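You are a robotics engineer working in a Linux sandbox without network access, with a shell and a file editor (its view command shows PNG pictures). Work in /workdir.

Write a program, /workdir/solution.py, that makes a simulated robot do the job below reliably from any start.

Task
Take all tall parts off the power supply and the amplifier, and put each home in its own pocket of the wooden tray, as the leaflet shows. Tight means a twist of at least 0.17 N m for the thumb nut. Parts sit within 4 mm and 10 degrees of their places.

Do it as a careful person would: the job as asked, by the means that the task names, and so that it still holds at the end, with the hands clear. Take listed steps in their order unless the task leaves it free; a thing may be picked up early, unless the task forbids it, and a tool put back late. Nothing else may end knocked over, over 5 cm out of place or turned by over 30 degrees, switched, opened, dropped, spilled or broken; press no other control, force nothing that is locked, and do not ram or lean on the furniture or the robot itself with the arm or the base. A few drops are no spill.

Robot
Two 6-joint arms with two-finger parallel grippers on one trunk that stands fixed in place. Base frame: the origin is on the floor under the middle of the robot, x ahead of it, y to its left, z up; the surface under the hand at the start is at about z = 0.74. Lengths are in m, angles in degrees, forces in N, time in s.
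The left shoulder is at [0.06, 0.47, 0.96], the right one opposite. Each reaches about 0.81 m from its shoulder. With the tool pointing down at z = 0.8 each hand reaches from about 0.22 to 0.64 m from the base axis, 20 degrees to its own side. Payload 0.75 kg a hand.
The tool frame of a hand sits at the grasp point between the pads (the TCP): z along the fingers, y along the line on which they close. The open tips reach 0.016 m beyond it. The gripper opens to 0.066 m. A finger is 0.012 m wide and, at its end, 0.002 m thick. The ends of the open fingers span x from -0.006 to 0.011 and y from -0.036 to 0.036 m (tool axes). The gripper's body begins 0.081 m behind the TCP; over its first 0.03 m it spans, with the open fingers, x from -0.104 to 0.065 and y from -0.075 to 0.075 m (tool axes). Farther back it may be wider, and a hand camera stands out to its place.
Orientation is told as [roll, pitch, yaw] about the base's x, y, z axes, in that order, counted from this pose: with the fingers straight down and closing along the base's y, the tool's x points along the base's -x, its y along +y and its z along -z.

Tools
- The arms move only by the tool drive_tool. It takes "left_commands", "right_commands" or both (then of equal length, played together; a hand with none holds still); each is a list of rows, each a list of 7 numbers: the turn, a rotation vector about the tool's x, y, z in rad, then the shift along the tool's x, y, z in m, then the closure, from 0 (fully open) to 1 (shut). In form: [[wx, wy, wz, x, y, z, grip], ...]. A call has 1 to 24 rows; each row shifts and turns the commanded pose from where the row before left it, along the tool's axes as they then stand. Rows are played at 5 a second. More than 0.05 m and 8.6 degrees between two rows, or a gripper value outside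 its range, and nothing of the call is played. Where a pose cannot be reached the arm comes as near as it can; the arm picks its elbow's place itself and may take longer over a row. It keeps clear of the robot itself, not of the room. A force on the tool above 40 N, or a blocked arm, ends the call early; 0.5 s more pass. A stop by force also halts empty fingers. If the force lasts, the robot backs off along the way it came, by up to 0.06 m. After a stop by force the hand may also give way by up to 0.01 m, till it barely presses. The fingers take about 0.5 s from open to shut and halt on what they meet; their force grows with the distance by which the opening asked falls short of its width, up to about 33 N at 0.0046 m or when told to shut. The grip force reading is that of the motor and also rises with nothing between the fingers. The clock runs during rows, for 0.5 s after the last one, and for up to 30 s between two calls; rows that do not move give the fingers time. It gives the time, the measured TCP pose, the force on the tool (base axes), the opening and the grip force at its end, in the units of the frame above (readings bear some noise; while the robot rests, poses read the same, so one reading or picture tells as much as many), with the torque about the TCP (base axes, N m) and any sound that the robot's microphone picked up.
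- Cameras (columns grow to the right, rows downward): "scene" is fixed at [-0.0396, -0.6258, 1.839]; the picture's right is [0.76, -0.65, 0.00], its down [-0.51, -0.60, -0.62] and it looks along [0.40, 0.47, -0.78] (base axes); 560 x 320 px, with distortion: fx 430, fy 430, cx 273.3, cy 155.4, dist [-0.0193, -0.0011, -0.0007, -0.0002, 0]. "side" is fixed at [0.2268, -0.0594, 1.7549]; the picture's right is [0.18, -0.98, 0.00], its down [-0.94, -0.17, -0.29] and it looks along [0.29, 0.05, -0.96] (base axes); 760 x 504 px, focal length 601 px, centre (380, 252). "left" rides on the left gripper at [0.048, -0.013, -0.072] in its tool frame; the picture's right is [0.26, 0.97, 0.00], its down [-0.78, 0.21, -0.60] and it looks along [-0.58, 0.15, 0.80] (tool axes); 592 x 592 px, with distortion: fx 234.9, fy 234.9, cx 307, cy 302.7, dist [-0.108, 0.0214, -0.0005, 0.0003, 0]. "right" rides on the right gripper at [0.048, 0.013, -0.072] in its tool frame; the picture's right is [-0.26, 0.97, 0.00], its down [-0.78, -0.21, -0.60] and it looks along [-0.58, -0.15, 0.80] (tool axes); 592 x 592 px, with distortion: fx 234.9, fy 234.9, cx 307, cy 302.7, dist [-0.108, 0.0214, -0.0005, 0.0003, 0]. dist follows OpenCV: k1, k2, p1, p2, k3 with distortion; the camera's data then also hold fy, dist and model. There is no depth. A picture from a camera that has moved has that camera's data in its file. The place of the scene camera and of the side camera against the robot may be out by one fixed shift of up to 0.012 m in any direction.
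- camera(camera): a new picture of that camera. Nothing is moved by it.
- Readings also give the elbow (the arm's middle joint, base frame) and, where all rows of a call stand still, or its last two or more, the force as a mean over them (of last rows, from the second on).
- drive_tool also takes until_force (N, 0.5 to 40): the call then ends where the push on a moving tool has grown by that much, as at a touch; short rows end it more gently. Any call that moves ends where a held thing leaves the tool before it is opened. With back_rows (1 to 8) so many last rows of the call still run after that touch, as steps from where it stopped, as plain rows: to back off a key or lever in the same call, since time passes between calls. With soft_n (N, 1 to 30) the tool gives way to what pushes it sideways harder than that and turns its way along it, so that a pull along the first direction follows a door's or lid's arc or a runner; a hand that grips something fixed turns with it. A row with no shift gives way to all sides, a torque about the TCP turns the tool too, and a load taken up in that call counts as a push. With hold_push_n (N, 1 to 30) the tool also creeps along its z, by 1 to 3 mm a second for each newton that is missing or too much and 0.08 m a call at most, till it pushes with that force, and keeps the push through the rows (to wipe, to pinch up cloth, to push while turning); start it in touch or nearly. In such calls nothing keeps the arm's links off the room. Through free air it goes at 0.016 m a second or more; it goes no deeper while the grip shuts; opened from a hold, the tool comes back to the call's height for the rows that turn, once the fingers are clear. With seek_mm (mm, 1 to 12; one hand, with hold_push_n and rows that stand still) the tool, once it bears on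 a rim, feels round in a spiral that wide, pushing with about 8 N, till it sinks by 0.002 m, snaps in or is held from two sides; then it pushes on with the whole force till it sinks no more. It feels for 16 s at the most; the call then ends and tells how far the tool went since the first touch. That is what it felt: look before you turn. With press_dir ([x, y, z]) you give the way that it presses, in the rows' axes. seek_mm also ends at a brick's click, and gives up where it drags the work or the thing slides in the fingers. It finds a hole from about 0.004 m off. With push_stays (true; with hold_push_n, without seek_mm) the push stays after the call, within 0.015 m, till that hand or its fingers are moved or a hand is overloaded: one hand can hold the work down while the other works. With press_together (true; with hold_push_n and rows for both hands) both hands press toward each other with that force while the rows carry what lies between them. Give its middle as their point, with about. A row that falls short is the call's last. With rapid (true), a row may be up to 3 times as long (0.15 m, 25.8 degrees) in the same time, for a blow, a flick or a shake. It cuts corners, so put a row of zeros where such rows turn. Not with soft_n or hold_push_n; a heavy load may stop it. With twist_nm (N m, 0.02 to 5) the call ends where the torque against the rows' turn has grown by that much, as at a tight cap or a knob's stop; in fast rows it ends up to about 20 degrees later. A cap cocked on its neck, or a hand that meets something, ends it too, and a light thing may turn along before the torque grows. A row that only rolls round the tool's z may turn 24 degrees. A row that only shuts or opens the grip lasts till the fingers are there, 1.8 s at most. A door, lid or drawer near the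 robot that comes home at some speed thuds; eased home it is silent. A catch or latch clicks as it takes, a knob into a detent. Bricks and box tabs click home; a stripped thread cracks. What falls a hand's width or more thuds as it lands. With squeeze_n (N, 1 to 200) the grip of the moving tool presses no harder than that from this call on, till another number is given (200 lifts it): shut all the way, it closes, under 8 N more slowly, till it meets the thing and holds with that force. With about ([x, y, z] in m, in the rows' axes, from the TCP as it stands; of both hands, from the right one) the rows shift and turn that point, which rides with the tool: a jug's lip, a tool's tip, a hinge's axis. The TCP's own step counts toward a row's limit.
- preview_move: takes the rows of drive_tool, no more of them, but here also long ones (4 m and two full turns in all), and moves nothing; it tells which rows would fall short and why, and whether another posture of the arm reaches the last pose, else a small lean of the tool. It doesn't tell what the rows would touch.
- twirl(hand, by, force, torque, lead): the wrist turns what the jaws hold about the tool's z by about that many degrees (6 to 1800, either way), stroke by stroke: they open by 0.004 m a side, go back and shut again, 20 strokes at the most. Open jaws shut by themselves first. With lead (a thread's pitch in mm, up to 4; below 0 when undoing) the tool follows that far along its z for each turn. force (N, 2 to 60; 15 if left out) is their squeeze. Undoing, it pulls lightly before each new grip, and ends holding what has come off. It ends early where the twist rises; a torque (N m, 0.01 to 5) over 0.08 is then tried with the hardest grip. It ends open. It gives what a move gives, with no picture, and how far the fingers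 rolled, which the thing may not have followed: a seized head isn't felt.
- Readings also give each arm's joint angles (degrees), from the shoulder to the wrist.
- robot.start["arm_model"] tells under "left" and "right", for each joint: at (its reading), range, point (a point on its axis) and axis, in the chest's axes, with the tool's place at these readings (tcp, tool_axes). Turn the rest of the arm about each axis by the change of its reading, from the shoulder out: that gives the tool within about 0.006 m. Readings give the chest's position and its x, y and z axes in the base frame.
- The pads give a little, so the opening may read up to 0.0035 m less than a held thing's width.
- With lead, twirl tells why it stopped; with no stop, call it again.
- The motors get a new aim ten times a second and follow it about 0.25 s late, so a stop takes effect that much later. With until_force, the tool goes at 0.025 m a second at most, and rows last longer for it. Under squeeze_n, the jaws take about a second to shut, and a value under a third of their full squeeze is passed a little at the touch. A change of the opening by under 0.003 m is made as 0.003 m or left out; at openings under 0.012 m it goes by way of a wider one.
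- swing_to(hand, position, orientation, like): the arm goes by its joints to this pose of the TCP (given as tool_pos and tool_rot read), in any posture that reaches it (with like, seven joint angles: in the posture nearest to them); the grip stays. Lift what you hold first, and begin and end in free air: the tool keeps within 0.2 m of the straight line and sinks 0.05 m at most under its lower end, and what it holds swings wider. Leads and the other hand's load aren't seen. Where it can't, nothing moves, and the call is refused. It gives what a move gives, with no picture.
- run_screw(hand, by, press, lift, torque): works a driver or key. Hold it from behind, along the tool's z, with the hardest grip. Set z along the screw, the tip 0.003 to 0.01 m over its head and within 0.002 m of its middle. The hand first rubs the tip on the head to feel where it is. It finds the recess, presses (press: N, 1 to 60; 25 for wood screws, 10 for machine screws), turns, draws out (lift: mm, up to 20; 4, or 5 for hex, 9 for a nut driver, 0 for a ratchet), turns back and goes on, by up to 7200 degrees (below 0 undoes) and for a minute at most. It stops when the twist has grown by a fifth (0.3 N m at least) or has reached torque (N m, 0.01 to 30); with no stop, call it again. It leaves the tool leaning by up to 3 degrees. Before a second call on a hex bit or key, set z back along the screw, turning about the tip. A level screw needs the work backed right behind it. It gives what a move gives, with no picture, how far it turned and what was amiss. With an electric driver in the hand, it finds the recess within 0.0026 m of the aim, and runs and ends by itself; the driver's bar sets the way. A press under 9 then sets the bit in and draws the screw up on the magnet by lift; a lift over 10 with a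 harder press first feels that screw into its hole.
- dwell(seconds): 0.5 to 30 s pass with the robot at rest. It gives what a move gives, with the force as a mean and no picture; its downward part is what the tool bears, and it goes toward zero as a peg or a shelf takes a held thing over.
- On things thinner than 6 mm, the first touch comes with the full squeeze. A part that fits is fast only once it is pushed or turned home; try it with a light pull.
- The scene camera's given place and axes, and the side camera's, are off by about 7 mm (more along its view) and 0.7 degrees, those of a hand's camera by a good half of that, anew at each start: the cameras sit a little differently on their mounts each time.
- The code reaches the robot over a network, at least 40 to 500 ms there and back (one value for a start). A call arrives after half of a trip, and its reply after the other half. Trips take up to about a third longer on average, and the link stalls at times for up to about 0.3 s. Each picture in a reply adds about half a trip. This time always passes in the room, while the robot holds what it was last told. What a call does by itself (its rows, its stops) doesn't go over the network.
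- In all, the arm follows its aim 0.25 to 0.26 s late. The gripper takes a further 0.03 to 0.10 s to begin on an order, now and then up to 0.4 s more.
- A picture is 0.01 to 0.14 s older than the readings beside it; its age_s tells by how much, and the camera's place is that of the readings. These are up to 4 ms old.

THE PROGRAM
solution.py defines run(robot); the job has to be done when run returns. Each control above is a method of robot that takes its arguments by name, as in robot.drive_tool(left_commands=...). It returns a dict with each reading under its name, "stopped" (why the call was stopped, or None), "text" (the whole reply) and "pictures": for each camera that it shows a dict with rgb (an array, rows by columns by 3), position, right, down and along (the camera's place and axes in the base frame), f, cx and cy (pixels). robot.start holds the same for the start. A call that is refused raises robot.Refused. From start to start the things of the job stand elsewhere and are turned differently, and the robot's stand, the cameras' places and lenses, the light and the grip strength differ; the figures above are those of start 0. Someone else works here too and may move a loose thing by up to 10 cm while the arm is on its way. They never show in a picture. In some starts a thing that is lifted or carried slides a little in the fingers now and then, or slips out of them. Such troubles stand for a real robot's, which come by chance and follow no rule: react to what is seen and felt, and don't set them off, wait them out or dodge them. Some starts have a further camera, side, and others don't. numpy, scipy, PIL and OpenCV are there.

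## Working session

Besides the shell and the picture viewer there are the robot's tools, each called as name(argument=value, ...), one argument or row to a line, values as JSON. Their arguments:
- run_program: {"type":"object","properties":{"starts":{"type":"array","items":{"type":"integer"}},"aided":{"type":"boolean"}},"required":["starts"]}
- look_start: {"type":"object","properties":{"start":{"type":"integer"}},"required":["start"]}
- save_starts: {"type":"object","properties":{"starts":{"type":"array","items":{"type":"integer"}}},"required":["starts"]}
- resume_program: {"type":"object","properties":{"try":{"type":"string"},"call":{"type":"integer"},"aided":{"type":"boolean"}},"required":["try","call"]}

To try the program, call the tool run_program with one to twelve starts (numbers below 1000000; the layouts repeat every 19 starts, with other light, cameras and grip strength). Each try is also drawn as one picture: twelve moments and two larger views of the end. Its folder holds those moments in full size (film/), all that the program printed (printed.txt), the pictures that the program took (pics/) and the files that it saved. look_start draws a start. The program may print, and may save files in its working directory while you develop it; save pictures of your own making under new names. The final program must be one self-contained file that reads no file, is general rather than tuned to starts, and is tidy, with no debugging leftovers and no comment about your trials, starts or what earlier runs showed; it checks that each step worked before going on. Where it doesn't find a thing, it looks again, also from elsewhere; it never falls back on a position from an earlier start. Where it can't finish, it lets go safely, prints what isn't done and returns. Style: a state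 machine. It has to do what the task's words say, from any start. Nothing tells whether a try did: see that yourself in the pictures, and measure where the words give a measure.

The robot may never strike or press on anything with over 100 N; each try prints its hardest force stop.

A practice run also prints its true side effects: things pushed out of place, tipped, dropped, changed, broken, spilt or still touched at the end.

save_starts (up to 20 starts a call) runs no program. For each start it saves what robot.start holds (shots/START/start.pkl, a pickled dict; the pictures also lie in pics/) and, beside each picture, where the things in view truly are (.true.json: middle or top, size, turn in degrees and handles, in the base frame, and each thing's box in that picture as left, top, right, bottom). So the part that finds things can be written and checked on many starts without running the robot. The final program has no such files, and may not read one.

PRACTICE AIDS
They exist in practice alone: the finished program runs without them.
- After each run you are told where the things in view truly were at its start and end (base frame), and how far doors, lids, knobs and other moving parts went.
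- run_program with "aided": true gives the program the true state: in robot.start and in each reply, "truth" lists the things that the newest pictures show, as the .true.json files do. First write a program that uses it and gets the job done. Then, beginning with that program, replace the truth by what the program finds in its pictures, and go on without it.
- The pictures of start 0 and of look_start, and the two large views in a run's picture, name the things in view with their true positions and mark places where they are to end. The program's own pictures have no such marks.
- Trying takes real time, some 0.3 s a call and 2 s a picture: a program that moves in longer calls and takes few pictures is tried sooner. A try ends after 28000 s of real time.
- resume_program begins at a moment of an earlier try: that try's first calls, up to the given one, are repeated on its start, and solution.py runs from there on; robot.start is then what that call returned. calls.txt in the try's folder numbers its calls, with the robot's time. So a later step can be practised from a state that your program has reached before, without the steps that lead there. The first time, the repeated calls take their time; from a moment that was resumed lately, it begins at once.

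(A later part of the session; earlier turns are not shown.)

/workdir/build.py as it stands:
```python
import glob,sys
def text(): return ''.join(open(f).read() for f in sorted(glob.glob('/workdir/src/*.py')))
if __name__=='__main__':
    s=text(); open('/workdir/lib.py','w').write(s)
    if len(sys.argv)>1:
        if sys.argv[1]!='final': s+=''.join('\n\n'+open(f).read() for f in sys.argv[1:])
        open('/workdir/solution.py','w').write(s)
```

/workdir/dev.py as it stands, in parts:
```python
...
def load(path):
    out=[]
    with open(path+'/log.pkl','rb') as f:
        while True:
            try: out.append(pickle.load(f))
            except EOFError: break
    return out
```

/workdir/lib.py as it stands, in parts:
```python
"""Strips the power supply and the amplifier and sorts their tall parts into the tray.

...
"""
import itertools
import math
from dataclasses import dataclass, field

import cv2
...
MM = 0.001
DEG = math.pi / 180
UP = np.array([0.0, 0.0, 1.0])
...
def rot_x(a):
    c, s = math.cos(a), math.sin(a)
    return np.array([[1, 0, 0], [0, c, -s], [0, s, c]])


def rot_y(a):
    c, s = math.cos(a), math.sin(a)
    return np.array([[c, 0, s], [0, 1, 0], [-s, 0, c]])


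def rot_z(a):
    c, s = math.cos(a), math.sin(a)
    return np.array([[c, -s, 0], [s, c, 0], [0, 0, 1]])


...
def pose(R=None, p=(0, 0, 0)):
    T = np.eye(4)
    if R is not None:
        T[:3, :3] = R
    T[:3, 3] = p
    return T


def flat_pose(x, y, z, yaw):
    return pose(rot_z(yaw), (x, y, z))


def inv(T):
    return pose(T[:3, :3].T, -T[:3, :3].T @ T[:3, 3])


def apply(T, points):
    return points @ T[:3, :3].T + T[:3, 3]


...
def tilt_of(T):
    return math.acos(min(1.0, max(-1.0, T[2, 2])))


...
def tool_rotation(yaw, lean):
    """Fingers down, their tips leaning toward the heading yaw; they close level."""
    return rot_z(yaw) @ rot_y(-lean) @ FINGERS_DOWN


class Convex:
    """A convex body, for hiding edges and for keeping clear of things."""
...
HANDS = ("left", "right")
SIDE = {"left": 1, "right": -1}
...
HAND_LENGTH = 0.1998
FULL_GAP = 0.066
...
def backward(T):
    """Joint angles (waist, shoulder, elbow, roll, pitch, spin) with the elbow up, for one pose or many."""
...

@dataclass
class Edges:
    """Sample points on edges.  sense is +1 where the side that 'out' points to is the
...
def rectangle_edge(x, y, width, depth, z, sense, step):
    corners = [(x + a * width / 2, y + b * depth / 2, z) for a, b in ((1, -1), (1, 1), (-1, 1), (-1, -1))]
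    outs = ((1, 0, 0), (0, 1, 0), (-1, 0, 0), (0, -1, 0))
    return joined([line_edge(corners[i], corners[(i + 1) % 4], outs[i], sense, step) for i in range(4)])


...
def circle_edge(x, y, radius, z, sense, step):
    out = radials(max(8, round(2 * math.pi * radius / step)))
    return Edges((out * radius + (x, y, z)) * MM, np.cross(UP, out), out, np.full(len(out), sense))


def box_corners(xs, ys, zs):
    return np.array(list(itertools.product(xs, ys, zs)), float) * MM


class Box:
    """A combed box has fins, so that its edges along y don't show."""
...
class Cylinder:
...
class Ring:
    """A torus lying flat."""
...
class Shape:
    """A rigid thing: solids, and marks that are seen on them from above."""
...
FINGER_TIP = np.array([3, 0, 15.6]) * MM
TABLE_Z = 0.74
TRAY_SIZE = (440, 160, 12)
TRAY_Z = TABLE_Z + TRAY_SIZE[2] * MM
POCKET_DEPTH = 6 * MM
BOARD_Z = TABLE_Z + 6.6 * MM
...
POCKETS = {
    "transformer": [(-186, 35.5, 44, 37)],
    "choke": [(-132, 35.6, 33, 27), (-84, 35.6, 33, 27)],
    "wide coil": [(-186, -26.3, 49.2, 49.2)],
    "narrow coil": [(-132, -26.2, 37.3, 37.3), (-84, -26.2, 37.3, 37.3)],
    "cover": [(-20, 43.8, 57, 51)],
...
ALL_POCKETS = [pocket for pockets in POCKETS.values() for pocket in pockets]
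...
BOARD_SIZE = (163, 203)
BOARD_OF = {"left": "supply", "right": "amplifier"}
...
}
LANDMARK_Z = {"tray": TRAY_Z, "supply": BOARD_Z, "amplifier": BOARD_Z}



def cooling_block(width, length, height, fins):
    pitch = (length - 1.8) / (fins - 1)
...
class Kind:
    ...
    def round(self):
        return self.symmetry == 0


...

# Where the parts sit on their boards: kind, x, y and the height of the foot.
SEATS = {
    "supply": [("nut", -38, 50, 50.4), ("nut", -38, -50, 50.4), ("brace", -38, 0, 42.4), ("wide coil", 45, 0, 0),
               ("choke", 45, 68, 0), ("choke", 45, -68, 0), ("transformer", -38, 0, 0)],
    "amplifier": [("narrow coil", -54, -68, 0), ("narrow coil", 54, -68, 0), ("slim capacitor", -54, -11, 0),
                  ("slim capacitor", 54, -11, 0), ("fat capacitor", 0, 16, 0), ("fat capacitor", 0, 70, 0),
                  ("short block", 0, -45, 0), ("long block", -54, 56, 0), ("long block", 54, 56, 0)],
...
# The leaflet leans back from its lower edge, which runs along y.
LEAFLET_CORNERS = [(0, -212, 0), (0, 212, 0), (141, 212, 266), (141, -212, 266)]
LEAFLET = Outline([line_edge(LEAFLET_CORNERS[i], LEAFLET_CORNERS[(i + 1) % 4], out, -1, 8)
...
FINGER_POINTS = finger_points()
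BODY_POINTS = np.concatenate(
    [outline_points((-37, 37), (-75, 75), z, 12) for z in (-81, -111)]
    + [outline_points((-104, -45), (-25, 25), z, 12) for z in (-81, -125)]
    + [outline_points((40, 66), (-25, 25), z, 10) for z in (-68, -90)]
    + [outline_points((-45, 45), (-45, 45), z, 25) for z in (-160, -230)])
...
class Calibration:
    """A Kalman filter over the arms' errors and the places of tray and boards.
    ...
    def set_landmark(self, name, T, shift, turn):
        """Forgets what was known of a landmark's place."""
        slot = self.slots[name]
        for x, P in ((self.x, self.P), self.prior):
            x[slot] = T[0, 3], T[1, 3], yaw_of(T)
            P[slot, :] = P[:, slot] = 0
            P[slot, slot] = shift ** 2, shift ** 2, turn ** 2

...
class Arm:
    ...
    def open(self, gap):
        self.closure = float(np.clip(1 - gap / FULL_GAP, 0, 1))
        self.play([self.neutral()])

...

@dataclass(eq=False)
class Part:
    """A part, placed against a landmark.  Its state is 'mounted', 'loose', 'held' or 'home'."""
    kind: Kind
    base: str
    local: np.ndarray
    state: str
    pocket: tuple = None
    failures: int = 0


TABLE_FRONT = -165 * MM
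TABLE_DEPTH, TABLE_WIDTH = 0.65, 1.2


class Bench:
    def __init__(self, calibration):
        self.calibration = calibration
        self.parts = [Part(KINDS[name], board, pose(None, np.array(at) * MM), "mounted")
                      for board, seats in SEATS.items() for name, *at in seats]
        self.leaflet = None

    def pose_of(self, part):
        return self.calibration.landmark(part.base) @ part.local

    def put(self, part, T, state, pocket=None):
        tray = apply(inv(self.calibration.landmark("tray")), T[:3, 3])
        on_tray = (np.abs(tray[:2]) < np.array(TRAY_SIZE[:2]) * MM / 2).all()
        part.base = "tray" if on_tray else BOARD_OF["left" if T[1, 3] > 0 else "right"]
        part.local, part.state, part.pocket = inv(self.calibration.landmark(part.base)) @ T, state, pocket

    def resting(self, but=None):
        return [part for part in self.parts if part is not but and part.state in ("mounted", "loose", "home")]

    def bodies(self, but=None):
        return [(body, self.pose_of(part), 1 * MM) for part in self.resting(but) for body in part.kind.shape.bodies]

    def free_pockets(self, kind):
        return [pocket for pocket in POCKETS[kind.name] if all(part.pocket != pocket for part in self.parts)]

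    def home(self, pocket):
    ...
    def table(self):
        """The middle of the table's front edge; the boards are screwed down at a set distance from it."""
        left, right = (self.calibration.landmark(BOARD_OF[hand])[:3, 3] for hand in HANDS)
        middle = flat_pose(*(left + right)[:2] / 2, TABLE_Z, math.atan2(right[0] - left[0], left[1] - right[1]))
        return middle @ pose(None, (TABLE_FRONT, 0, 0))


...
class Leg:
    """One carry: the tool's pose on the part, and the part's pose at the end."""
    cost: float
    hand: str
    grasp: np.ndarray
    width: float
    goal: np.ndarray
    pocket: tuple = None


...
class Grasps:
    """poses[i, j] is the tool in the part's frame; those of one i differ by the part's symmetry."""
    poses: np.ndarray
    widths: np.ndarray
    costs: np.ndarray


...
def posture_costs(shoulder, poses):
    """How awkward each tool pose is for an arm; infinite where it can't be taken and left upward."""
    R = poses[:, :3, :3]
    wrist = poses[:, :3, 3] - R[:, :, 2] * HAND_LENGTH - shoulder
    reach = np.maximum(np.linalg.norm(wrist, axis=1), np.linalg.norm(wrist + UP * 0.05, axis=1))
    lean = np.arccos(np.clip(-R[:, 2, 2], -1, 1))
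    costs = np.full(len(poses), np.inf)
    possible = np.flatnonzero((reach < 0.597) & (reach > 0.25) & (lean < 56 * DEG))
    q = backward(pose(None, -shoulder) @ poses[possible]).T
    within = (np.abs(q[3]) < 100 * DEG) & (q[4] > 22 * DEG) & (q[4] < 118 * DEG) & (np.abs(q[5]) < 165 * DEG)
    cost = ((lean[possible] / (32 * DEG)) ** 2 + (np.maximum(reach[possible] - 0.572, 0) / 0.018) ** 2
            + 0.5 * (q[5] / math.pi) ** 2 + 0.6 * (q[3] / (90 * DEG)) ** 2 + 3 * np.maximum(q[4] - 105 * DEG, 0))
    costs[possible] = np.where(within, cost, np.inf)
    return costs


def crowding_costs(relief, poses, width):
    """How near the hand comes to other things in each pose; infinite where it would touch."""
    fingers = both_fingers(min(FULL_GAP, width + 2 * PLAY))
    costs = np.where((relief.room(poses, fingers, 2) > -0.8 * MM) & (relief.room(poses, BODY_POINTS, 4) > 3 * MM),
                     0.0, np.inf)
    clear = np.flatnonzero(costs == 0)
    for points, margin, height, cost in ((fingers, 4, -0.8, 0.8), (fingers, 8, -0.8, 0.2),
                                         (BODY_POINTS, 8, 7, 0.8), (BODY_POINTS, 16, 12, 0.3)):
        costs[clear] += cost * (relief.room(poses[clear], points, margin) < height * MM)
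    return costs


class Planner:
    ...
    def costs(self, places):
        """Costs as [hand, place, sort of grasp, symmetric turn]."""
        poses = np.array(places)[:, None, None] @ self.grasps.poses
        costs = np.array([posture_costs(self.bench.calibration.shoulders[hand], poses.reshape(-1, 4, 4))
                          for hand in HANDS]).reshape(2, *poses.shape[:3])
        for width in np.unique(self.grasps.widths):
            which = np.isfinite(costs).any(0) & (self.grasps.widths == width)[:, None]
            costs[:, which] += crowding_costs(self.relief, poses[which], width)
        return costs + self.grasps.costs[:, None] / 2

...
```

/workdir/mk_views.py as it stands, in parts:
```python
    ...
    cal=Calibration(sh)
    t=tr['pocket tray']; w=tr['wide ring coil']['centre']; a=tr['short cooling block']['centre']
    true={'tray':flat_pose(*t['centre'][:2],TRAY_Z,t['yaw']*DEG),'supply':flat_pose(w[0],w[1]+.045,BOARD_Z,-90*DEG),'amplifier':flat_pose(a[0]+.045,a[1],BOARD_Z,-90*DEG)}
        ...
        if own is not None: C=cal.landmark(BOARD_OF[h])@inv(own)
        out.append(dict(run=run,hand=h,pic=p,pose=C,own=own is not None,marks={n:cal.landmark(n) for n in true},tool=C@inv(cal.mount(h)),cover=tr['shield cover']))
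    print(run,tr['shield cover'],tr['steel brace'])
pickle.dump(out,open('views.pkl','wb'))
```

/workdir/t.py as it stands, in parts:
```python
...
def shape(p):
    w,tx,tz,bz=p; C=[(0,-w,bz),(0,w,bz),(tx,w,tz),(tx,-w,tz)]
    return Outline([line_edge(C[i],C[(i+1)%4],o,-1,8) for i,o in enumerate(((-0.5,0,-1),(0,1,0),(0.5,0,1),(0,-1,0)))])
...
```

```bash
cd /workdir && python3 - <<'E'
import re
s=open('src/a_geometry.py').read()
s=s.replace('''import itertools
import math
from dataclasses import dataclass, field
''','''import enum
import functools
import itertools
import math
from dataclasses import dataclass
''')
open('src/a_geometry.py','w').write(s)

s=open('src/b_models.py').read()
a=s.index('@dataclass\nclass Kind:'); b=s.index('# Where the parts sit on their boards')
s=s[:a]+'''@dataclass(eq=False)
class Kind:
    """A sort of part and the leaflet's step that it belongs to.

    Each grip is (heading of the tool, width, height of the pinch), in degrees and millimetres,
    the best first.  symmetry counts the turns about its axis that leave it the same, 0 if it is round.
    """
    name: str
    step: int
    shape: Shape
    grips: tuple
    symmetry: int
    tips_over: bool = True

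    @functools.cached_property
    def corners(self):
        return Convex(np.concatenate([body.corners for body in self.shape.bodies])).corners

    @functools.cached_property
    def middle(self):
        return UP * self.corners[:, 2].max() / 2

    @functools.cached_property
    def turns(self):
        count = self.symmetry or 24
        return np.array([pose(rot_z(2 * math.pi * k / count)) for k in range(count)])

    def attitudes(self, step, upright_only=False):
        """The poses in which it rests on a level floor, with its middle over the origin."""
        quarter = math.pi / 2
        sides = [(np.eye(3), self.symmetry)]
        if self.tips_over and not upright_only:
            sides += [(rot_y(math.pi), self.symmetry), (rot_y(quarter), 1)]
            sides += [(rot_x(quarter), 1)] if self.symmetry else []
            sides += [(rot_y(-quarter), 1), (rot_x(-quarter), 1)] if self.symmetry == 1 else []
        found = []
        for side, symmetry in sides:
            for yaw in np.arange(0, 2 * math.pi / symmetry - 1e-6, step) if symmetry else [0]:
                R = rot_z(yaw) @ side
                found.append(pose(R, -np.r_[(R @ self.middle)[:2], (self.corners @ R[2]).min()]))
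        return np.array(found)


# Within each step the low parts come first, since tall neighbours get in the hand's way.
KINDS = {kind.name: kind for kind in (
    Kind("nut", 2, Shape([Cylinder(7.5, 0, 8.6), Cylinder(12.4, 8.6, 17.5)], [circle_edge(0, 0, 3.2, 17.5, 1, 1.5)]),
         ((0, 25, 13),), 0),
    Kind("brace", 2, Shape([Box(18, 120, 0, 8)]), ((90, 18, 6.5), (90, 18, 8)), 2, tips_over=False),
    Kind("cover", 2, Shape([Box(54, 48, 0, 43)], [rectangle_edge(x, y, 2.8, 11, 43, 1, 2.8)
                                                  for x in (-21, -14, 14, 21) for y in (-12.3, 12.3)]),
         ((0, 48, 30), (90, 54, 30)), 2),
    Kind("narrow coil", 3, Shape([Ring(16, 14.5)]), ((0, 33, 8),), 0, tips_over=False),
    Kind("wide coil", 3, Shape([Ring(22, 17.8)]), ((0, 45, 9.5),), 0, tips_over=False),
    Kind("choke", 3, Shape([Box(30, 11.4, 0, 26), Box(21, 24, 3.5, 22.8)]), ((90, 30, 16), (0, 24, 16)), 1),
    Kind("transformer", 3, Shape([Box(41, 15, 0, 34), Box(28.5, 34, 4.5, 29.5)]), ((90, 41, 21), (0, 34, 21)), 1),
    Kind("short block", 4, cooling_block(16, 18.9, 24, 4), ((90, 16, 16), (0, 20, 16)), 2),
    Kind("slim capacitor", 4, Shape([Cylinder(6.5, 0, 25)], [circle_edge(0, 0, 4.9, 25.4, -1, 1.5)]),
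         ((0, 13, 17),), 0),
    Kind("long block", 4, cooling_block(18, 54.6, 34, 9), ((90, 18, 24), (0, 56, 24)), 2),
    Kind("fat capacitor", 4, Shape([Cylinder(11, 0, 36)], [circle_edge(0, 0, 8.1, 36.4, -1, 1.5)]),
         ((0, 22, 25),), 0),
)}

# What has to come off the supply before a part is free.
HELD_BY = {"brace": "nut", "transformer": "brace"}
STUDS = [Cylinder(radius, 0, height, -38, y).body for radius, height in ((5.5, 42.4), (3, 57)) for y in (50, -50)]

'''+s[b:]
s=s.replace("LEAFLET_CORNERS = [(0, -212, 0), (0, 212, 0), (141, 212, 266), (141, -212, 266)]","LEAFLET_CORNERS = [(0, -210, 6), (0, 210, 6), (148.5, 210, 266), (148.5, -210, 266)]")
s=s.replace('''BOARD_Z}



def''','''BOARD_Z}


def''')
open('src/b_models.py','w').write(s)
E
cat > src/e_plan.py <<'E'
# ---------------------------------------------------------------- the bench and what lies on it

@dataclass(eq=False)
class Part:
    """A part, placed against a landmark.  It is 'mounted', 'loose', 'held', 'lost' or 'home'."""
    kind: Kind
    base: str
    local: np.ndarray
    state: str
    pocket: tuple = None
    tries: int = 0


# The table, in millimetres: how far its front edge lies before the boards' middles, its depth and its width.
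TABLE_FRONT, TABLE_DEPTH, TABLE_WIDTH = 165, 650, 1200


class Bench:
    def __init__(self, calibration):
        self.calibration = calibration
        self.parts = [Part(KINDS[name], board, pose(None, np.array(at) * MM), "mounted")
                      for board, seats in SEATS.items() for name, *at in seats]
        self.parts.append(Part(KINDS["cover"], "supply", np.eye(4), "lost"))
        self.leaflet = None

    def pose_of(self, part):
        return self.calibration.landmark(part.base) @ part.local

    def base_at(self, point):
        """The landmark that something at this point moves with."""
        on_tray = apply(inv(self.calibration.landmark("tray")), point)
        if (np.abs(on_tray[:2]) < np.array(TRAY_SIZE[:2]) * MM / 2).all():
            return "tray"
        return BOARD_OF["left" if point[1] > 0 else "right"]

    def put(self, part, T, state, pocket=None):
        part.base, part.state, part.pocket = self.base_at(apply(T, part.kind.middle)), state, pocket
        part.local = inv(self.calibration.landmark(part.base)) @ T

    def bodies(self, but=None):
        """Everything that stands on the bench, as (body, pose, margin)."""
        standing = [part for part in self.parts if part is not but and part.state in ("mounted", "loose", "home")]
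        return ([(body, self.pose_of(part), MM) for part in standing for body in part.kind.shape.bodies]
                + [(body, self.calibration.landmark("supply"), -0.5 * MM) for body in STUDS])

    def is_free(self, part):
        return part.state != "mounted" or not any(
            other.kind.name == HELD_BY.get(part.kind.name) and other.state == "mounted" for other in self.parts)

    def free_pockets(self, part):
        return [pocket for pocket in POCKETS[part.kind.name]
                if all(other is part or other.pocket != pocket for other in self.parts)]

    def home(self, pocket):
        return self.calibration.landmark("tray") @ pose(None, (pocket[0] * MM, pocket[1] * MM, -POCKET_DEPTH))

    def table(self):
        """The middle of the table's front edge; the boards are screwed down at a set distance from it."""
        left, right = (self.calibration.landmark(BOARD_OF[hand])[:3, 3] for hand in HANDS)
        middle = flat_pose(*(left + right)[:2] / 2, TABLE_Z, math.atan2(right[0] - left[0], left[1] - right[1]))
        return middle @ pose(None, (-TABLE_FRONT * MM, 0, 0))


class Relief:
    """The bench as a map of heights with a cell for each square millimetre."""
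    CORNER, CELLS = np.array([0.15, -0.75]), (850, 1500)

    def __init__(self, bench, but=None):
        self.heights = np.full(self.CELLS, TABLE_Z - 0.05, np.float32)
        self.widened = {0: self.heights}
        landmark = bench.calibration.landmark
        self.lay(bench.table(), (TABLE_DEPTH / 2, 0, TABLE_DEPTH, TABLE_WIDTH), 0)
        for board in SEATS:
            self.lay(landmark(board), (0, 0, 24, 248), -1)
            self.lay(landmark(board), (0, 0, *BOARD_SIZE), 1)
        self.lay(landmark("tray"), (0, 0, *TRAY_SIZE[:2]), 0)
        for pocket in ALL_POCKETS:
            self.lay(landmark("tray"), pocket, -POCKET_DEPTH / MM)
        things = [apply(T, body.corners) for body, T, _ in bench.bodies(but)]
        if bench.leaflet is not None:
            _, _, (depth, half, height), _ = LEAFLET_CORNERS
            things += [apply(bench.leaflet, box_corners((x, depth + 20), (-half - 6, half + 6),
                                                        [min(1.05, (x + 22) / depth) * height]))
                       for x in np.arange(-8, depth, 8)]
        for corners in sorted(things, key=lambda corners: corners[:, 2].max()):
            self.paint(corners)

    def lay(self, T, patch, height):
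        x, y, width, depth = patch
        self.paint(apply(T, box_corners((x - width / 2, x + width / 2), (y - depth / 2, y + depth / 2), [height])))

    def paint(self, corners):
        outline = cv2.convexHull(((corners[:, :2] - self.CORNER) / MM)[:, ::-1].round().astype(np.int32))
        cv2.fillConvexPoly(self.heights, outline, float(corners[:, 2].max()))

    def cells(self, points):
        cell = np.clip((points[..., :2] - self.CORNER) / MM + 0.5, 0, np.array(self.CELLS) - 1).astype(np.int32)
        return cell[..., 0], cell[..., 1]

    def under(self, points, margin=0):
        """The greatest height within margin (in millimetres) of each point."""
        if margin not in self.widened:
            disc = cv2.getStructuringElement(cv2.MORPH_ELLIPSE, (2 * margin + 1,) * 2)
            self.widened[margin] = cv2.dilate(self.heights, disc)
        return self.widened[margin][self.cells(points)]

    def room(self, poses, points, margin):
        """For each pose, how high the lowest of the points stands above the map."""
        world = points @ poses[:, :3, :3].transpose(0, 2, 1) + poses[:, None, :3, 3]
        return (world[..., 2] - self.under(world, margin)).min(1)

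    def level_spots(self, patch=30):
        """The roomiest point of each patch of bare table or tray top, and the room round it."""
        level = (np.abs(self.heights - TABLE_Z) < 1e-4) | (np.abs(self.heights - TRAY_Z) < 1e-4)
        level &= cv2.morphologyEx(self.heights, cv2.MORPH_GRADIENT, np.ones((3, 3))) < 1e-4
        room = cv2.distanceTransform(level.astype(np.uint8), cv2.DIST_L2, 5) * MM
        spots = []
        for i, j in itertools.product(*(range(0, n, patch) for n in self.CELLS)):
            part = room[i:i + patch, j:j + patch]
            cell = tuple(np.add(np.unravel_index(part.argmax(), part.shape), (i, j)))
            if room[cell] > 8 * MM:
                spots.append((np.r_[self.CORNER + np.array(cell) * MM, self.heights[cell]], room[cell]))
        return spots


def both_fingers(gap):
    points = FINGER_POINTS + (0, gap / 2, 0)
    return np.r_[points, points * (1, -1, 1)]


def hand_points(gap):
    return np.r_[both_fingers(gap), BODY_POINTS]


# ---------------------------------------------------------------- planning

BITE = 3 * MM
PINCH = FINGER_TIP - UP * BITE
PLAY = 4 * MM
LONGEST_FALL = 3.8 * MM
RELAY_COST = 2.5


@dataclass
class Leg:
    """One carry: the tool's pose on the part, and the part's pose at the end."""
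    cost: float
    hand: str
    grasp: np.ndarray
    width: float
    goal: np.ndarray
    pocket: tuple = None


@dataclass
class Grasps:
    """poses[i, j] is the tool in the part's frame; those of one i differ by the part's symmetry."""
    poses: np.ndarray
    widths: np.ndarray
    costs: np.ndarray


@functools.cache
def grasps_of(kind):
    poses, widths, costs = [], [], []
    for rank, (heading, width, height) in enumerate(kind.grips):
        for flip, lean in itertools.product((0, 180) if kind.symmetry == 1 else (0,), range(-170, 181, 10)):
            R = tool_rotation((heading + flip) * DEG, lean * DEG)
            poses.append(kind.turns @ pose(R, UP * height * MM - R @ PINCH))
            widths.append(width * MM)
            costs.append(0.5 * rank)
    return Grasps(np.array(poses), np.array(widths), np.array(costs))


def fall_into_pocket(grasp):
    """How far above a pocket's floor a part hangs when the fingertips meet the tray."""
    return max(0.0, POCKET_DEPTH - apply(grasp, both_fingers(0.02))[:, 2].min())


def posture_costs(shoulder, poses):
    """How awkward each tool pose is for an arm; infinite where it can't be taken and left upward."""
    R = poses[:, :3, :3]
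    wrist = poses[:, :3, 3] - R[:, :, 2] * HAND_LENGTH - shoulder
    reach = np.maximum(np.linalg.norm(wrist, axis=1), np.linalg.norm(wrist + UP * 0.05, axis=1))
    lean = np.arccos(np.clip(-R[:, 2, 2], -1, 1))
    costs = np.full(len(poses), np.inf)
    possible = np.flatnonzero((reach < 0.597) & (reach > 0.25) & (lean < 56 * DEG))
    q = backward(pose(None, -shoulder) @ poses[possible]).T
    within = (np.abs(q[3]) < 100 * DEG) & (q[4] > 22 * DEG) & (q[4] < 118 * DEG) & (np.abs(q[5]) < 160 * DEG)
    cost = ((lean[possible] / (32 * DEG)) ** 2 + (np.maximum(reach[possible] - 0.572, 0) / 0.018) ** 2
            + 0.5 * (q[5] / math.pi) ** 2 + 0.6 * (q[3] / (90 * DEG)) ** 2 + 3 * np.maximum(q[4] - 105 * DEG, 0))
    costs[possible] = np.where(within, cost, np.inf)
    return costs


def crowding_costs(relief, poses, width):
    """How near the hand comes to other things in each pose; infinite where it would touch."""
    fingers, costs = both_fingers(min(FULL_GAP, width + 2 * PLAY)), np.zeros(len(poses))
    for points, margin, height, cost in ((BODY_POINTS, 4, 3, np.inf), (fingers, 2, -0.3, np.inf),
                                         (fingers, 4, -0.3, 0.8), (fingers, 8, -0.3, 0.2),
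                                         (BODY_POINTS, 8, 7, 0.8), (BODY_POINTS, 16, 12, 0.3)):
        clear = np.flatnonzero(np.isfinite(costs))
        costs[clear] += np.where(relief.room(poses[clear], points, margin) < height * MM, cost, 0)
    return costs


class Planner:
    """Finds a part's next carry: home if one grasp serves at both ends, else to a put-down
    from where the other hand or another grasp takes it on."""

    def __init__(self, bench, part):
        self.bench, self.part, self.kind = bench, part, part.kind
        self.relief = Relief(bench, but=part)
        self.start = bench.pose_of(part)
        self.grasps = grasps_of(self.kind)
        self.pockets = bench.free_pockets(part)
        self.homes = np.array([bench.home(pocket) for pocket in self.pockets])

    def costs(self, places, grasps, in_pocket=False):
        """Costs as [hand, place, sort of grasp, symmetric turn]."""
        if len(places) > 100:
            return np.concatenate([self.costs(places[k:k + 100], grasps) for k in range(0, len(places), 100)], 1)
        poses, own = places[:, None, None] @ grasps.poses, grasps.costs / 2
        if in_pocket:
            falls = np.array([fall_into_pocket(turned[0]) for turned in grasps.poses])
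            poses[..., 2, 3] += falls[:, None]
            own = own + np.where(falls < LONGEST_FALL, (falls / (3 * MM)) ** 2, np.inf)
        costs = np.array([posture_costs(self.bench.calibration.shoulders[hand], poses.reshape(-1, 4, 4))
                          for hand in HANDS]).reshape(2, *poses.shape[:3])
        for width in np.unique(grasps.widths):
            which = np.isfinite(costs).any(0) & (grasps.widths == width)[:, None]
            costs[:, which] += crowding_costs(self.relief, poses[which], width)
        return costs + own[:, None]

    def put_downs(self):
        """Resting poses on free, level places, and how risky each is."""
        upright = tilt_of(self.start) < 25 * DEG
        attitudes = self.kind.attitudes((15 if upright else 30) * DEG, upright)
        attitudes = attitudes[attitudes[:, 2, 2] > -0.5]
        low, high = self.kind.corners.min(0), self.kind.corners.max(0)
        hull = np.array(list(itertools.product(*(np.linspace(a, b, 2 + int((b - a) / 0.012))
                                                 for a, b in zip(low, high)))))
        if not self.kind.symmetry:
            hull[:, :2] *= np.minimum(1, high[0] / (np.linalg.norm(hull[:, :2], axis=1, keepdims=True) + 1e-9))
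        shoulders, table = np.array(list(self.bench.calibration.shoulders.values())), inv(self.bench.table())
        places, risks = [], []
        for spot, room in self.relief.level_spots():
            reaches = np.linalg.norm((shoulders - spot)[:, :2], axis=1)
            shared, roomy = reaches.max() < 0.7, reaches.min() < 0.66 and room > 0.04
            if shared or (roomy and not upright):
                there = pose(None, spot) @ attitudes
                points = hull @ there[:, :3, :3].transpose(0, 2, 1) + there[:, None, :3, 3]
                level = ((self.relief.under(points, 4) < spot[2] + 1e-4)
                         & (self.relief.under(points) > spot[2] - 1e-4)).all(1)
                edge = apply(table, points)[..., 0].min(1)
                risk = (np.maximum(1 - edge / 0.015, 0) + 0.5 * np.exp(-edge / 0.04) + 0.2 * (spot[2] > TABLE_Z + MM)
                        + 0.4 * (self.relief.under(points, 8) > spot[2] + MM).any(1))
                places += list(there[level & (edge > 3 * MM)])
                risks += list(risk[level & (edge > 3 * MM)])
        return np.array(places).reshape(-1, 4, 4), np.array(risks)

    @functools.cached_property
    def relays(self):
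        """The put-downs, their costs for each grasp, and the cost of getting home from each."""
        places, risks = self.put_downs()
        there = self.costs(places, self.grasps)
        each = there.min(3)
        holding = direct = self.costs(self.homes, self.grasps, True).min((1, 3))
        for _ in range(4):
            onward = (each + holding[:, None]).min((0, 2)) + risks + RELAY_COST
            holding = np.minimum(direct, (each + onward[:, None]).min(1, initial=np.inf))
        return places, there, onward

    def cheapest(self, grasps, pick, places, there, onward, pockets=None):
        total = pick.min(3) + there.min(3) + onward[:, None]
        h, k, i = np.unravel_index(total.argmin(), total.shape)
        grasp, at_goal = (grasps.poses[i, costs.argmin()] for costs in (pick[h, 0, i], there[h, k, i]))
        return Leg(total[h, k, i], HANDS[h], grasp, grasps.widths[i], places[k] @ at_goal @ inv(grasp),
                   pockets and pockets[k])

    def plan(self, held=None):
        """The best leg; with held, the best one for the hand and grasp of that leg."""
        if held:
            grasps = Grasps(self.kind.turns[None] @ held.grasp, np.array([held.width]), np.zeros(1))
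            pick = np.full((2, 1, *grasps.poses.shape[:2]), np.inf)
            pick[HANDS.index(held.hand), 0, 0, 0] = 0
        else:
            grasps = self.grasps
            pick = self.costs(self.start[None], grasps)
            if self.kind.name == "nut" and self.part.state == "mounted":
                pick[:, :, grasps.poses[:, 0, 2, 2] > -0.999] = np.inf
        leg = self.cheapest(grasps, pick, self.homes, self.costs(self.homes, grasps, True), np.zeros(1), self.pockets)
        if leg.cost > RELAY_COST + 1 and np.isfinite(pick).any():
            places, there, onward = self.relays
            if len(places):
                relay = self.cheapest(grasps, pick, places, self.costs(places, grasps) if held else there, onward)
                leg = min(leg, relay, key=lambda option: option.cost)
        return leg


E
cat > t_plan.py <<'E'
from lib import *
import json,glob,time,sys
def truth(s):
    th={}
    for f in glob.glob(f'shots/{s}/pics/*.true.json'):
        for t in json.load(open(f))['things']: th.setdefault(t['name'],t)
    return th
LEAF={0:(.638,.006,-10),1:(.661,.038,-3),2:(.65,-.036,-1),3:(.711,-.034,12),4:(.707,.07,-11),5:(.732,-.071,11),6:(.671,-.073,-10),7:(.674,-.017,11),8:(.654,-.061,8),9:(.684,.046,-18),10:(.691,-.053,-2),11:(.669,.082,-8),12:(.707,-.029,-9),13:(.649,.06,0),14:(.66,-.081,-1),15:(.65,-.01,-7),16:(.699,-.087,10),17:(.69,.093,10),18:(.706,-.028,4)}
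def setup(s):
    th=truth(s); cal=Calibration({h:np.array([0.06,0.47*SIDE[h],0.96]) for h in HANDS})
    t=th['pocket tray']; b=th['steel brace']['centre']
    cal.set_landmark('tray',flat_pose(*t['centre'][:2],TRAY_Z,t['yaw']*DEG),.001,.01)
    cal.set_landmark('supply',flat_pose(b[0],b[1]-.038,BOARD_Z,-90*DEG),.001,.01)
    cal.set_landmark('amplifier',flat_pose(b[0],b[1]-.038-.69,BOARD_Z,-90*DEG),.001,.01)
    B=Bench(cal); l=LEAF[s]; B.leaflet=flat_pose(l[0],l[1],TABLE_Z,l[2]*DEG)
    c=th['shield cover']; B.put(B.parts[-1],flat_pose(*c['centre'][:2],c['centre'][2]-.0215,c['yaw']*DEG),'loose')
    return B
def solve(B,part):
    txt=''.join(w[0] for w in part.kind.name.split()) if ' ' in part.kind.name else part.kind.name[:3]
    for _ in range(5):
        leg=Planner(B,part).plan()
        if not np.isfinite(leg.cost): txt+=' !!!'; B.put(part,B.home(B.free_pockets(part)[0]),'home',B.free_pockets(part)[0]); break
        txt+=' %s%d:%.0f'%(leg.hand[0],round(math.atan2(-leg.grasp[2,0],-leg.grasp[2,2])/DEG),leg.cost)
        B.put(part,leg.goal,'home' if leg.pocket else 'loose',leg.pocket)
        if leg.pocket: break
        if V: txt+='@(%.2f,%.2f,%.0f)'%(*leg.goal[:2,3],(leg.goal[2,3]-TABLE_Z)*1e3)
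    return txt
V=len(sys.argv)<4
if __name__=='__main__':
  for s in map(int,sys.argv[1:]):
    B=setup(s); t0=time.time()
    out=[solve(B,part) for part in sorted(B.parts,key=lambda p:list(KINDS).index(p.kind.name))]
    print(s,'%.0fs'%(time.time()-t0),'|'.join(out),flush=True)
E
python3 build.py && python3 t_plan.py 0 17
```

```text
0 4s nut l0:3@(0.39,0.12,0) l10:1|nut l0:4@(0.39,0.09,0) l20:1|bra l0:5@(0.39,0.06,0) r20:2|cov l-40:4|nc r10:3@(0.39,0.03,0) l0:0|nc r0:3@(0.39,-0.03,0) l10:1|wc l0:0|cho l10:0|cho l-20:2|tra l0:0|sb r0:0|sc r0:0|sc r0:0|lb r10:0|lb r10:1|fc r0:0|fc r10:0
17 10s nut l0:4@(0.39,0.06,0) r20:1|nut l0:5@(0.39,0.09,0) r30:2|bra l20:2|cov l-20:2|nc r10:1|nc r20:2|wc l10:3@(0.39,-0.03,0) r0:0|cho l10:3@(0.39,-0.03,0) r0:0|cho l10:4@(0.39,-0.03,0) r0:1|tra l10:3@(0.39,-0.03,0) r0:0|sb r0:3@(0.39,-0.03,0) l10:0|sc r0:3@(0.39,-0.03,0) l10:0|sc r0:3@(0.39,-0.03,0) l10:0|lb r0:3@(0.39,-0.03,0) l10:0|lb r0:3@(0.39,-0.03,0) l10:0|fc r10:3@(0.39,0.03,0) l0:0|fc r10:3@(0.39,0.03,0) l0:0
```

```bash
cd /workdir && (python3 t_plan.py 1 2 3 4 5 6 7 8 9 > /tmp/p1.txt & python3 t_plan.py 10 11 12 13 14 15 16 18 > /tmp/p2.txt; wait); cat /tmp/p1.txt /tmp/p2.txt
```

```text
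1 3s nut l0:3 r10:0|nut l0:4 r20:1|bra l0:4 r10:1|cov l-30:2|nc r20:3|nc r0:3 l0:0|wc l0:0|cho l0:0|cho l-10:1|tra l0:0|sb r0:0|sc r0:0|sc r0:0|lb r0:0|lb r10:0|fc r0:0|fc r0:0
2 3s nut l0:3 r10:0|nut l0:3 r10:0|bra l0:4 r10:1|cov l-40:5|nc r20:2|nc r30:3|wc l0:0|cho l10:0|cho l20:1|tra l0:0|sb r0:0|sc r0:0|sc r0:0|lb r0:0|lb r0:0|fc r0:0|fc r0:0
3 3s nut l0:3 l10:0|nut l0:4 l20:1|bra l10:4 r10:1|cov l40:4|nc r20:3|nc r0:3 l0:0|wc l0:0|cho l0:0|cho l10:1|tra l0:0|sb r0:0|sc r0:0|sc r0:0|lb r0:0|lb r10:0|fc r0:0|fc r0:0
4 4s nut l0:3 l20:1|nut l0:4 l20:1|bra l0:6 r20:3|cov l-40:5|nc r10:3 l0:0|nc r0:3 l10:1|wc l0:0|cho l10:0|cho l-20:2|tra l0:0|sb r0:0|sc r0:0|sc r10:0|lb r10:0|lb r20:1|fc r0:0|fc r10:0
5 7s nut l0:3 r10:0|nut l0:4 r20:1|bra l20:2|cov l-20:2|nc r0:0|nc r10:1|wc l10:4 r0:0|cho l0:3 r0:0|cho l0:3 r0:0|tra l0:4 r-10:0|sb r0:3 l0:0|sc r0:3 l0:0|sc r0:3 l0:0|lb r0:3 l0:0|lb r0:3 l10:0|fc r0:3 l0:0|fc r0:3 l0:0
6 4s nut l0:3 l20:1|nut l0:4 l20:1|bra l0:8 r40:6|cov l-40:5|nc r10:3 l0:0|nc r0:3 l10:1|wc l0:0|cho l20:1|cho l-30:3|tra l10:0|sb r0:0|sc r0:0|sc r10:0|lb r20:1|lb r-30:3|fc r10:0|fc r20:1
7 3s nut l0:3 l10:0|nut l0:4 l20:1|bra l0:5 r20:2|cov l40:5|nc r0:3 l0:0|nc r0:3 l10:1|wc l0:0|cho l10:0|cho l-20:2|tra l0:0|sb r0:0|sc r0:0|sc r0:0|lb r0:0|lb r10:0|fc r0:0|fc r10:0
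8 3s nut l0:4 r20:1|nut l0:4 l20:1|bra l0:5 r20:2|cov l-40:4|nc r0:3 l0:0|nc r0:3 l10:1|wc l0:0|cho l10:0|cho l-20:3|tra l10:0|sb r0:0|sc r0:0|sc r0:0|lb r0:0|lb r10:0|fc r0:0|fc r0:0
9 8s nut l0:3 r10:0|nut l0:4 r20:1|bra l-20:3|cov l-30:3|nc r0:0|nc r0:0|wc l0:3 r0:0|cho l0:3 r0:0|cho l0:3 r0:0|tra l0:3 r0:0|sb r0:4 l20:1|sc r10:3 l0:0|sc r0:3 l10:0|lb r0:3 l10:0|lb r0:4 l20:1|fc r0:3 l10:0|fc r0:3 l10:0
10 10s nut l0:3 r20:1|nut l0:4 r20:1|bra l20:2|cov l30:2|nc r0:0|nc r10:1|wc l0:3 r0:0|cho l0:3 r0:0|cho l0:3 r0:0|tra l0:3 r10:0|sb r0:4 l20:1|sc r0:3 l0:0|sc r0:3 l10:0|lb r0:3 l10:0|lb r0:3 l10:1|fc r10:3 l0:0|fc r0:3 l10:0
11 3s nut l0:2|nut l0:4 l20:1|bra l0:4 r10:1|cov l-30:2|nc r-30:3|nc r0:3 l0:0|wc l0:0|cho l0:0|cho l-10:1|tra l0:0|sb r0:0|sc r0:0|sc r0:0|lb r0:0|lb r0:0|fc r0:0|fc r0:0
12 4s nut l0:3 r20:1|nut l0:4 l20:1|bra l0:5 r20:2|cov l-40:6|nc r30:3|nc r0:3 l0:0|wc l0:0|cho l10:0|cho l20:2|tra l0:0|sb r0:0|sc r0:0|sc r10:0|lb r10:0|lb r10:1|fc r0:0|fc r10:0
13 3s nut l0:3 l20:1|nut l0:4 l20:1|bra l0:5 r20:2|cov l-40:4|nc r10:3 l0:0|nc r0:3 l10:1|wc l0:0|cho l10:1|cho l-30:3|tra l10:0|sb r0:0|sc r0:0|sc r0:0|lb r0:0|lb r10:0|fc r0:0|fc r10:0
14 3s nut l0:3 r10:0|nut l0:3 r10:0|bra l0:3 r0:1|cov !!!|nc r20:2|nc r-30:3|wc l0:0|cho l20:1|cho l20:2|tra l10:0|sb r0:0|sc r0:0|sc r0:0|lb r0:0|lb r0:0|fc r0:0|fc r0:0
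15 5s nut l0:3 r10:0|nut l0:3 r10:0|bra l0:5 r10:1|cov l-30:3|nc r0:0|nc r0:0|wc l0:3 r10:0|cho l0:3 r10:0|cho l0:4 r0:0|tra l0:4 r-20:1|sb r0:3 l10:0|sc r0:3 l0:0|sc r0:3 l0:0|lb r20:1|lb r30:3|fc r30:2|fc r0:3 l0:0
16 2s nut l0:1|nut l0:3 l10:1|bra l0:5 r20:2|cov l-30:2|nc r30:3|nc r0:3 l0:0|wc l0:0|cho l0:0|cho l10:1|tra l0:0|sb r0:0|sc r0:0|sc r0:0|lb r10:0|lb r10:0|fc r0:0|fc r10:0
18 8s nut l0:3 r10:0|nut l0:3 r10:0|bra l10:1|cov l20:2|nc r0:0|nc r0:0|wc l0:3 r0:0|cho l30:3|cho l0:3 r0:0|tra l0:3 r0:0|sb r0:3 l0:0|sc r0:3 l0:0|sc r0:3 l0:0|lb r30:3|lb r0:3 l0:0|fc r0:3 l0:0|fc r0:3 l0:0
```

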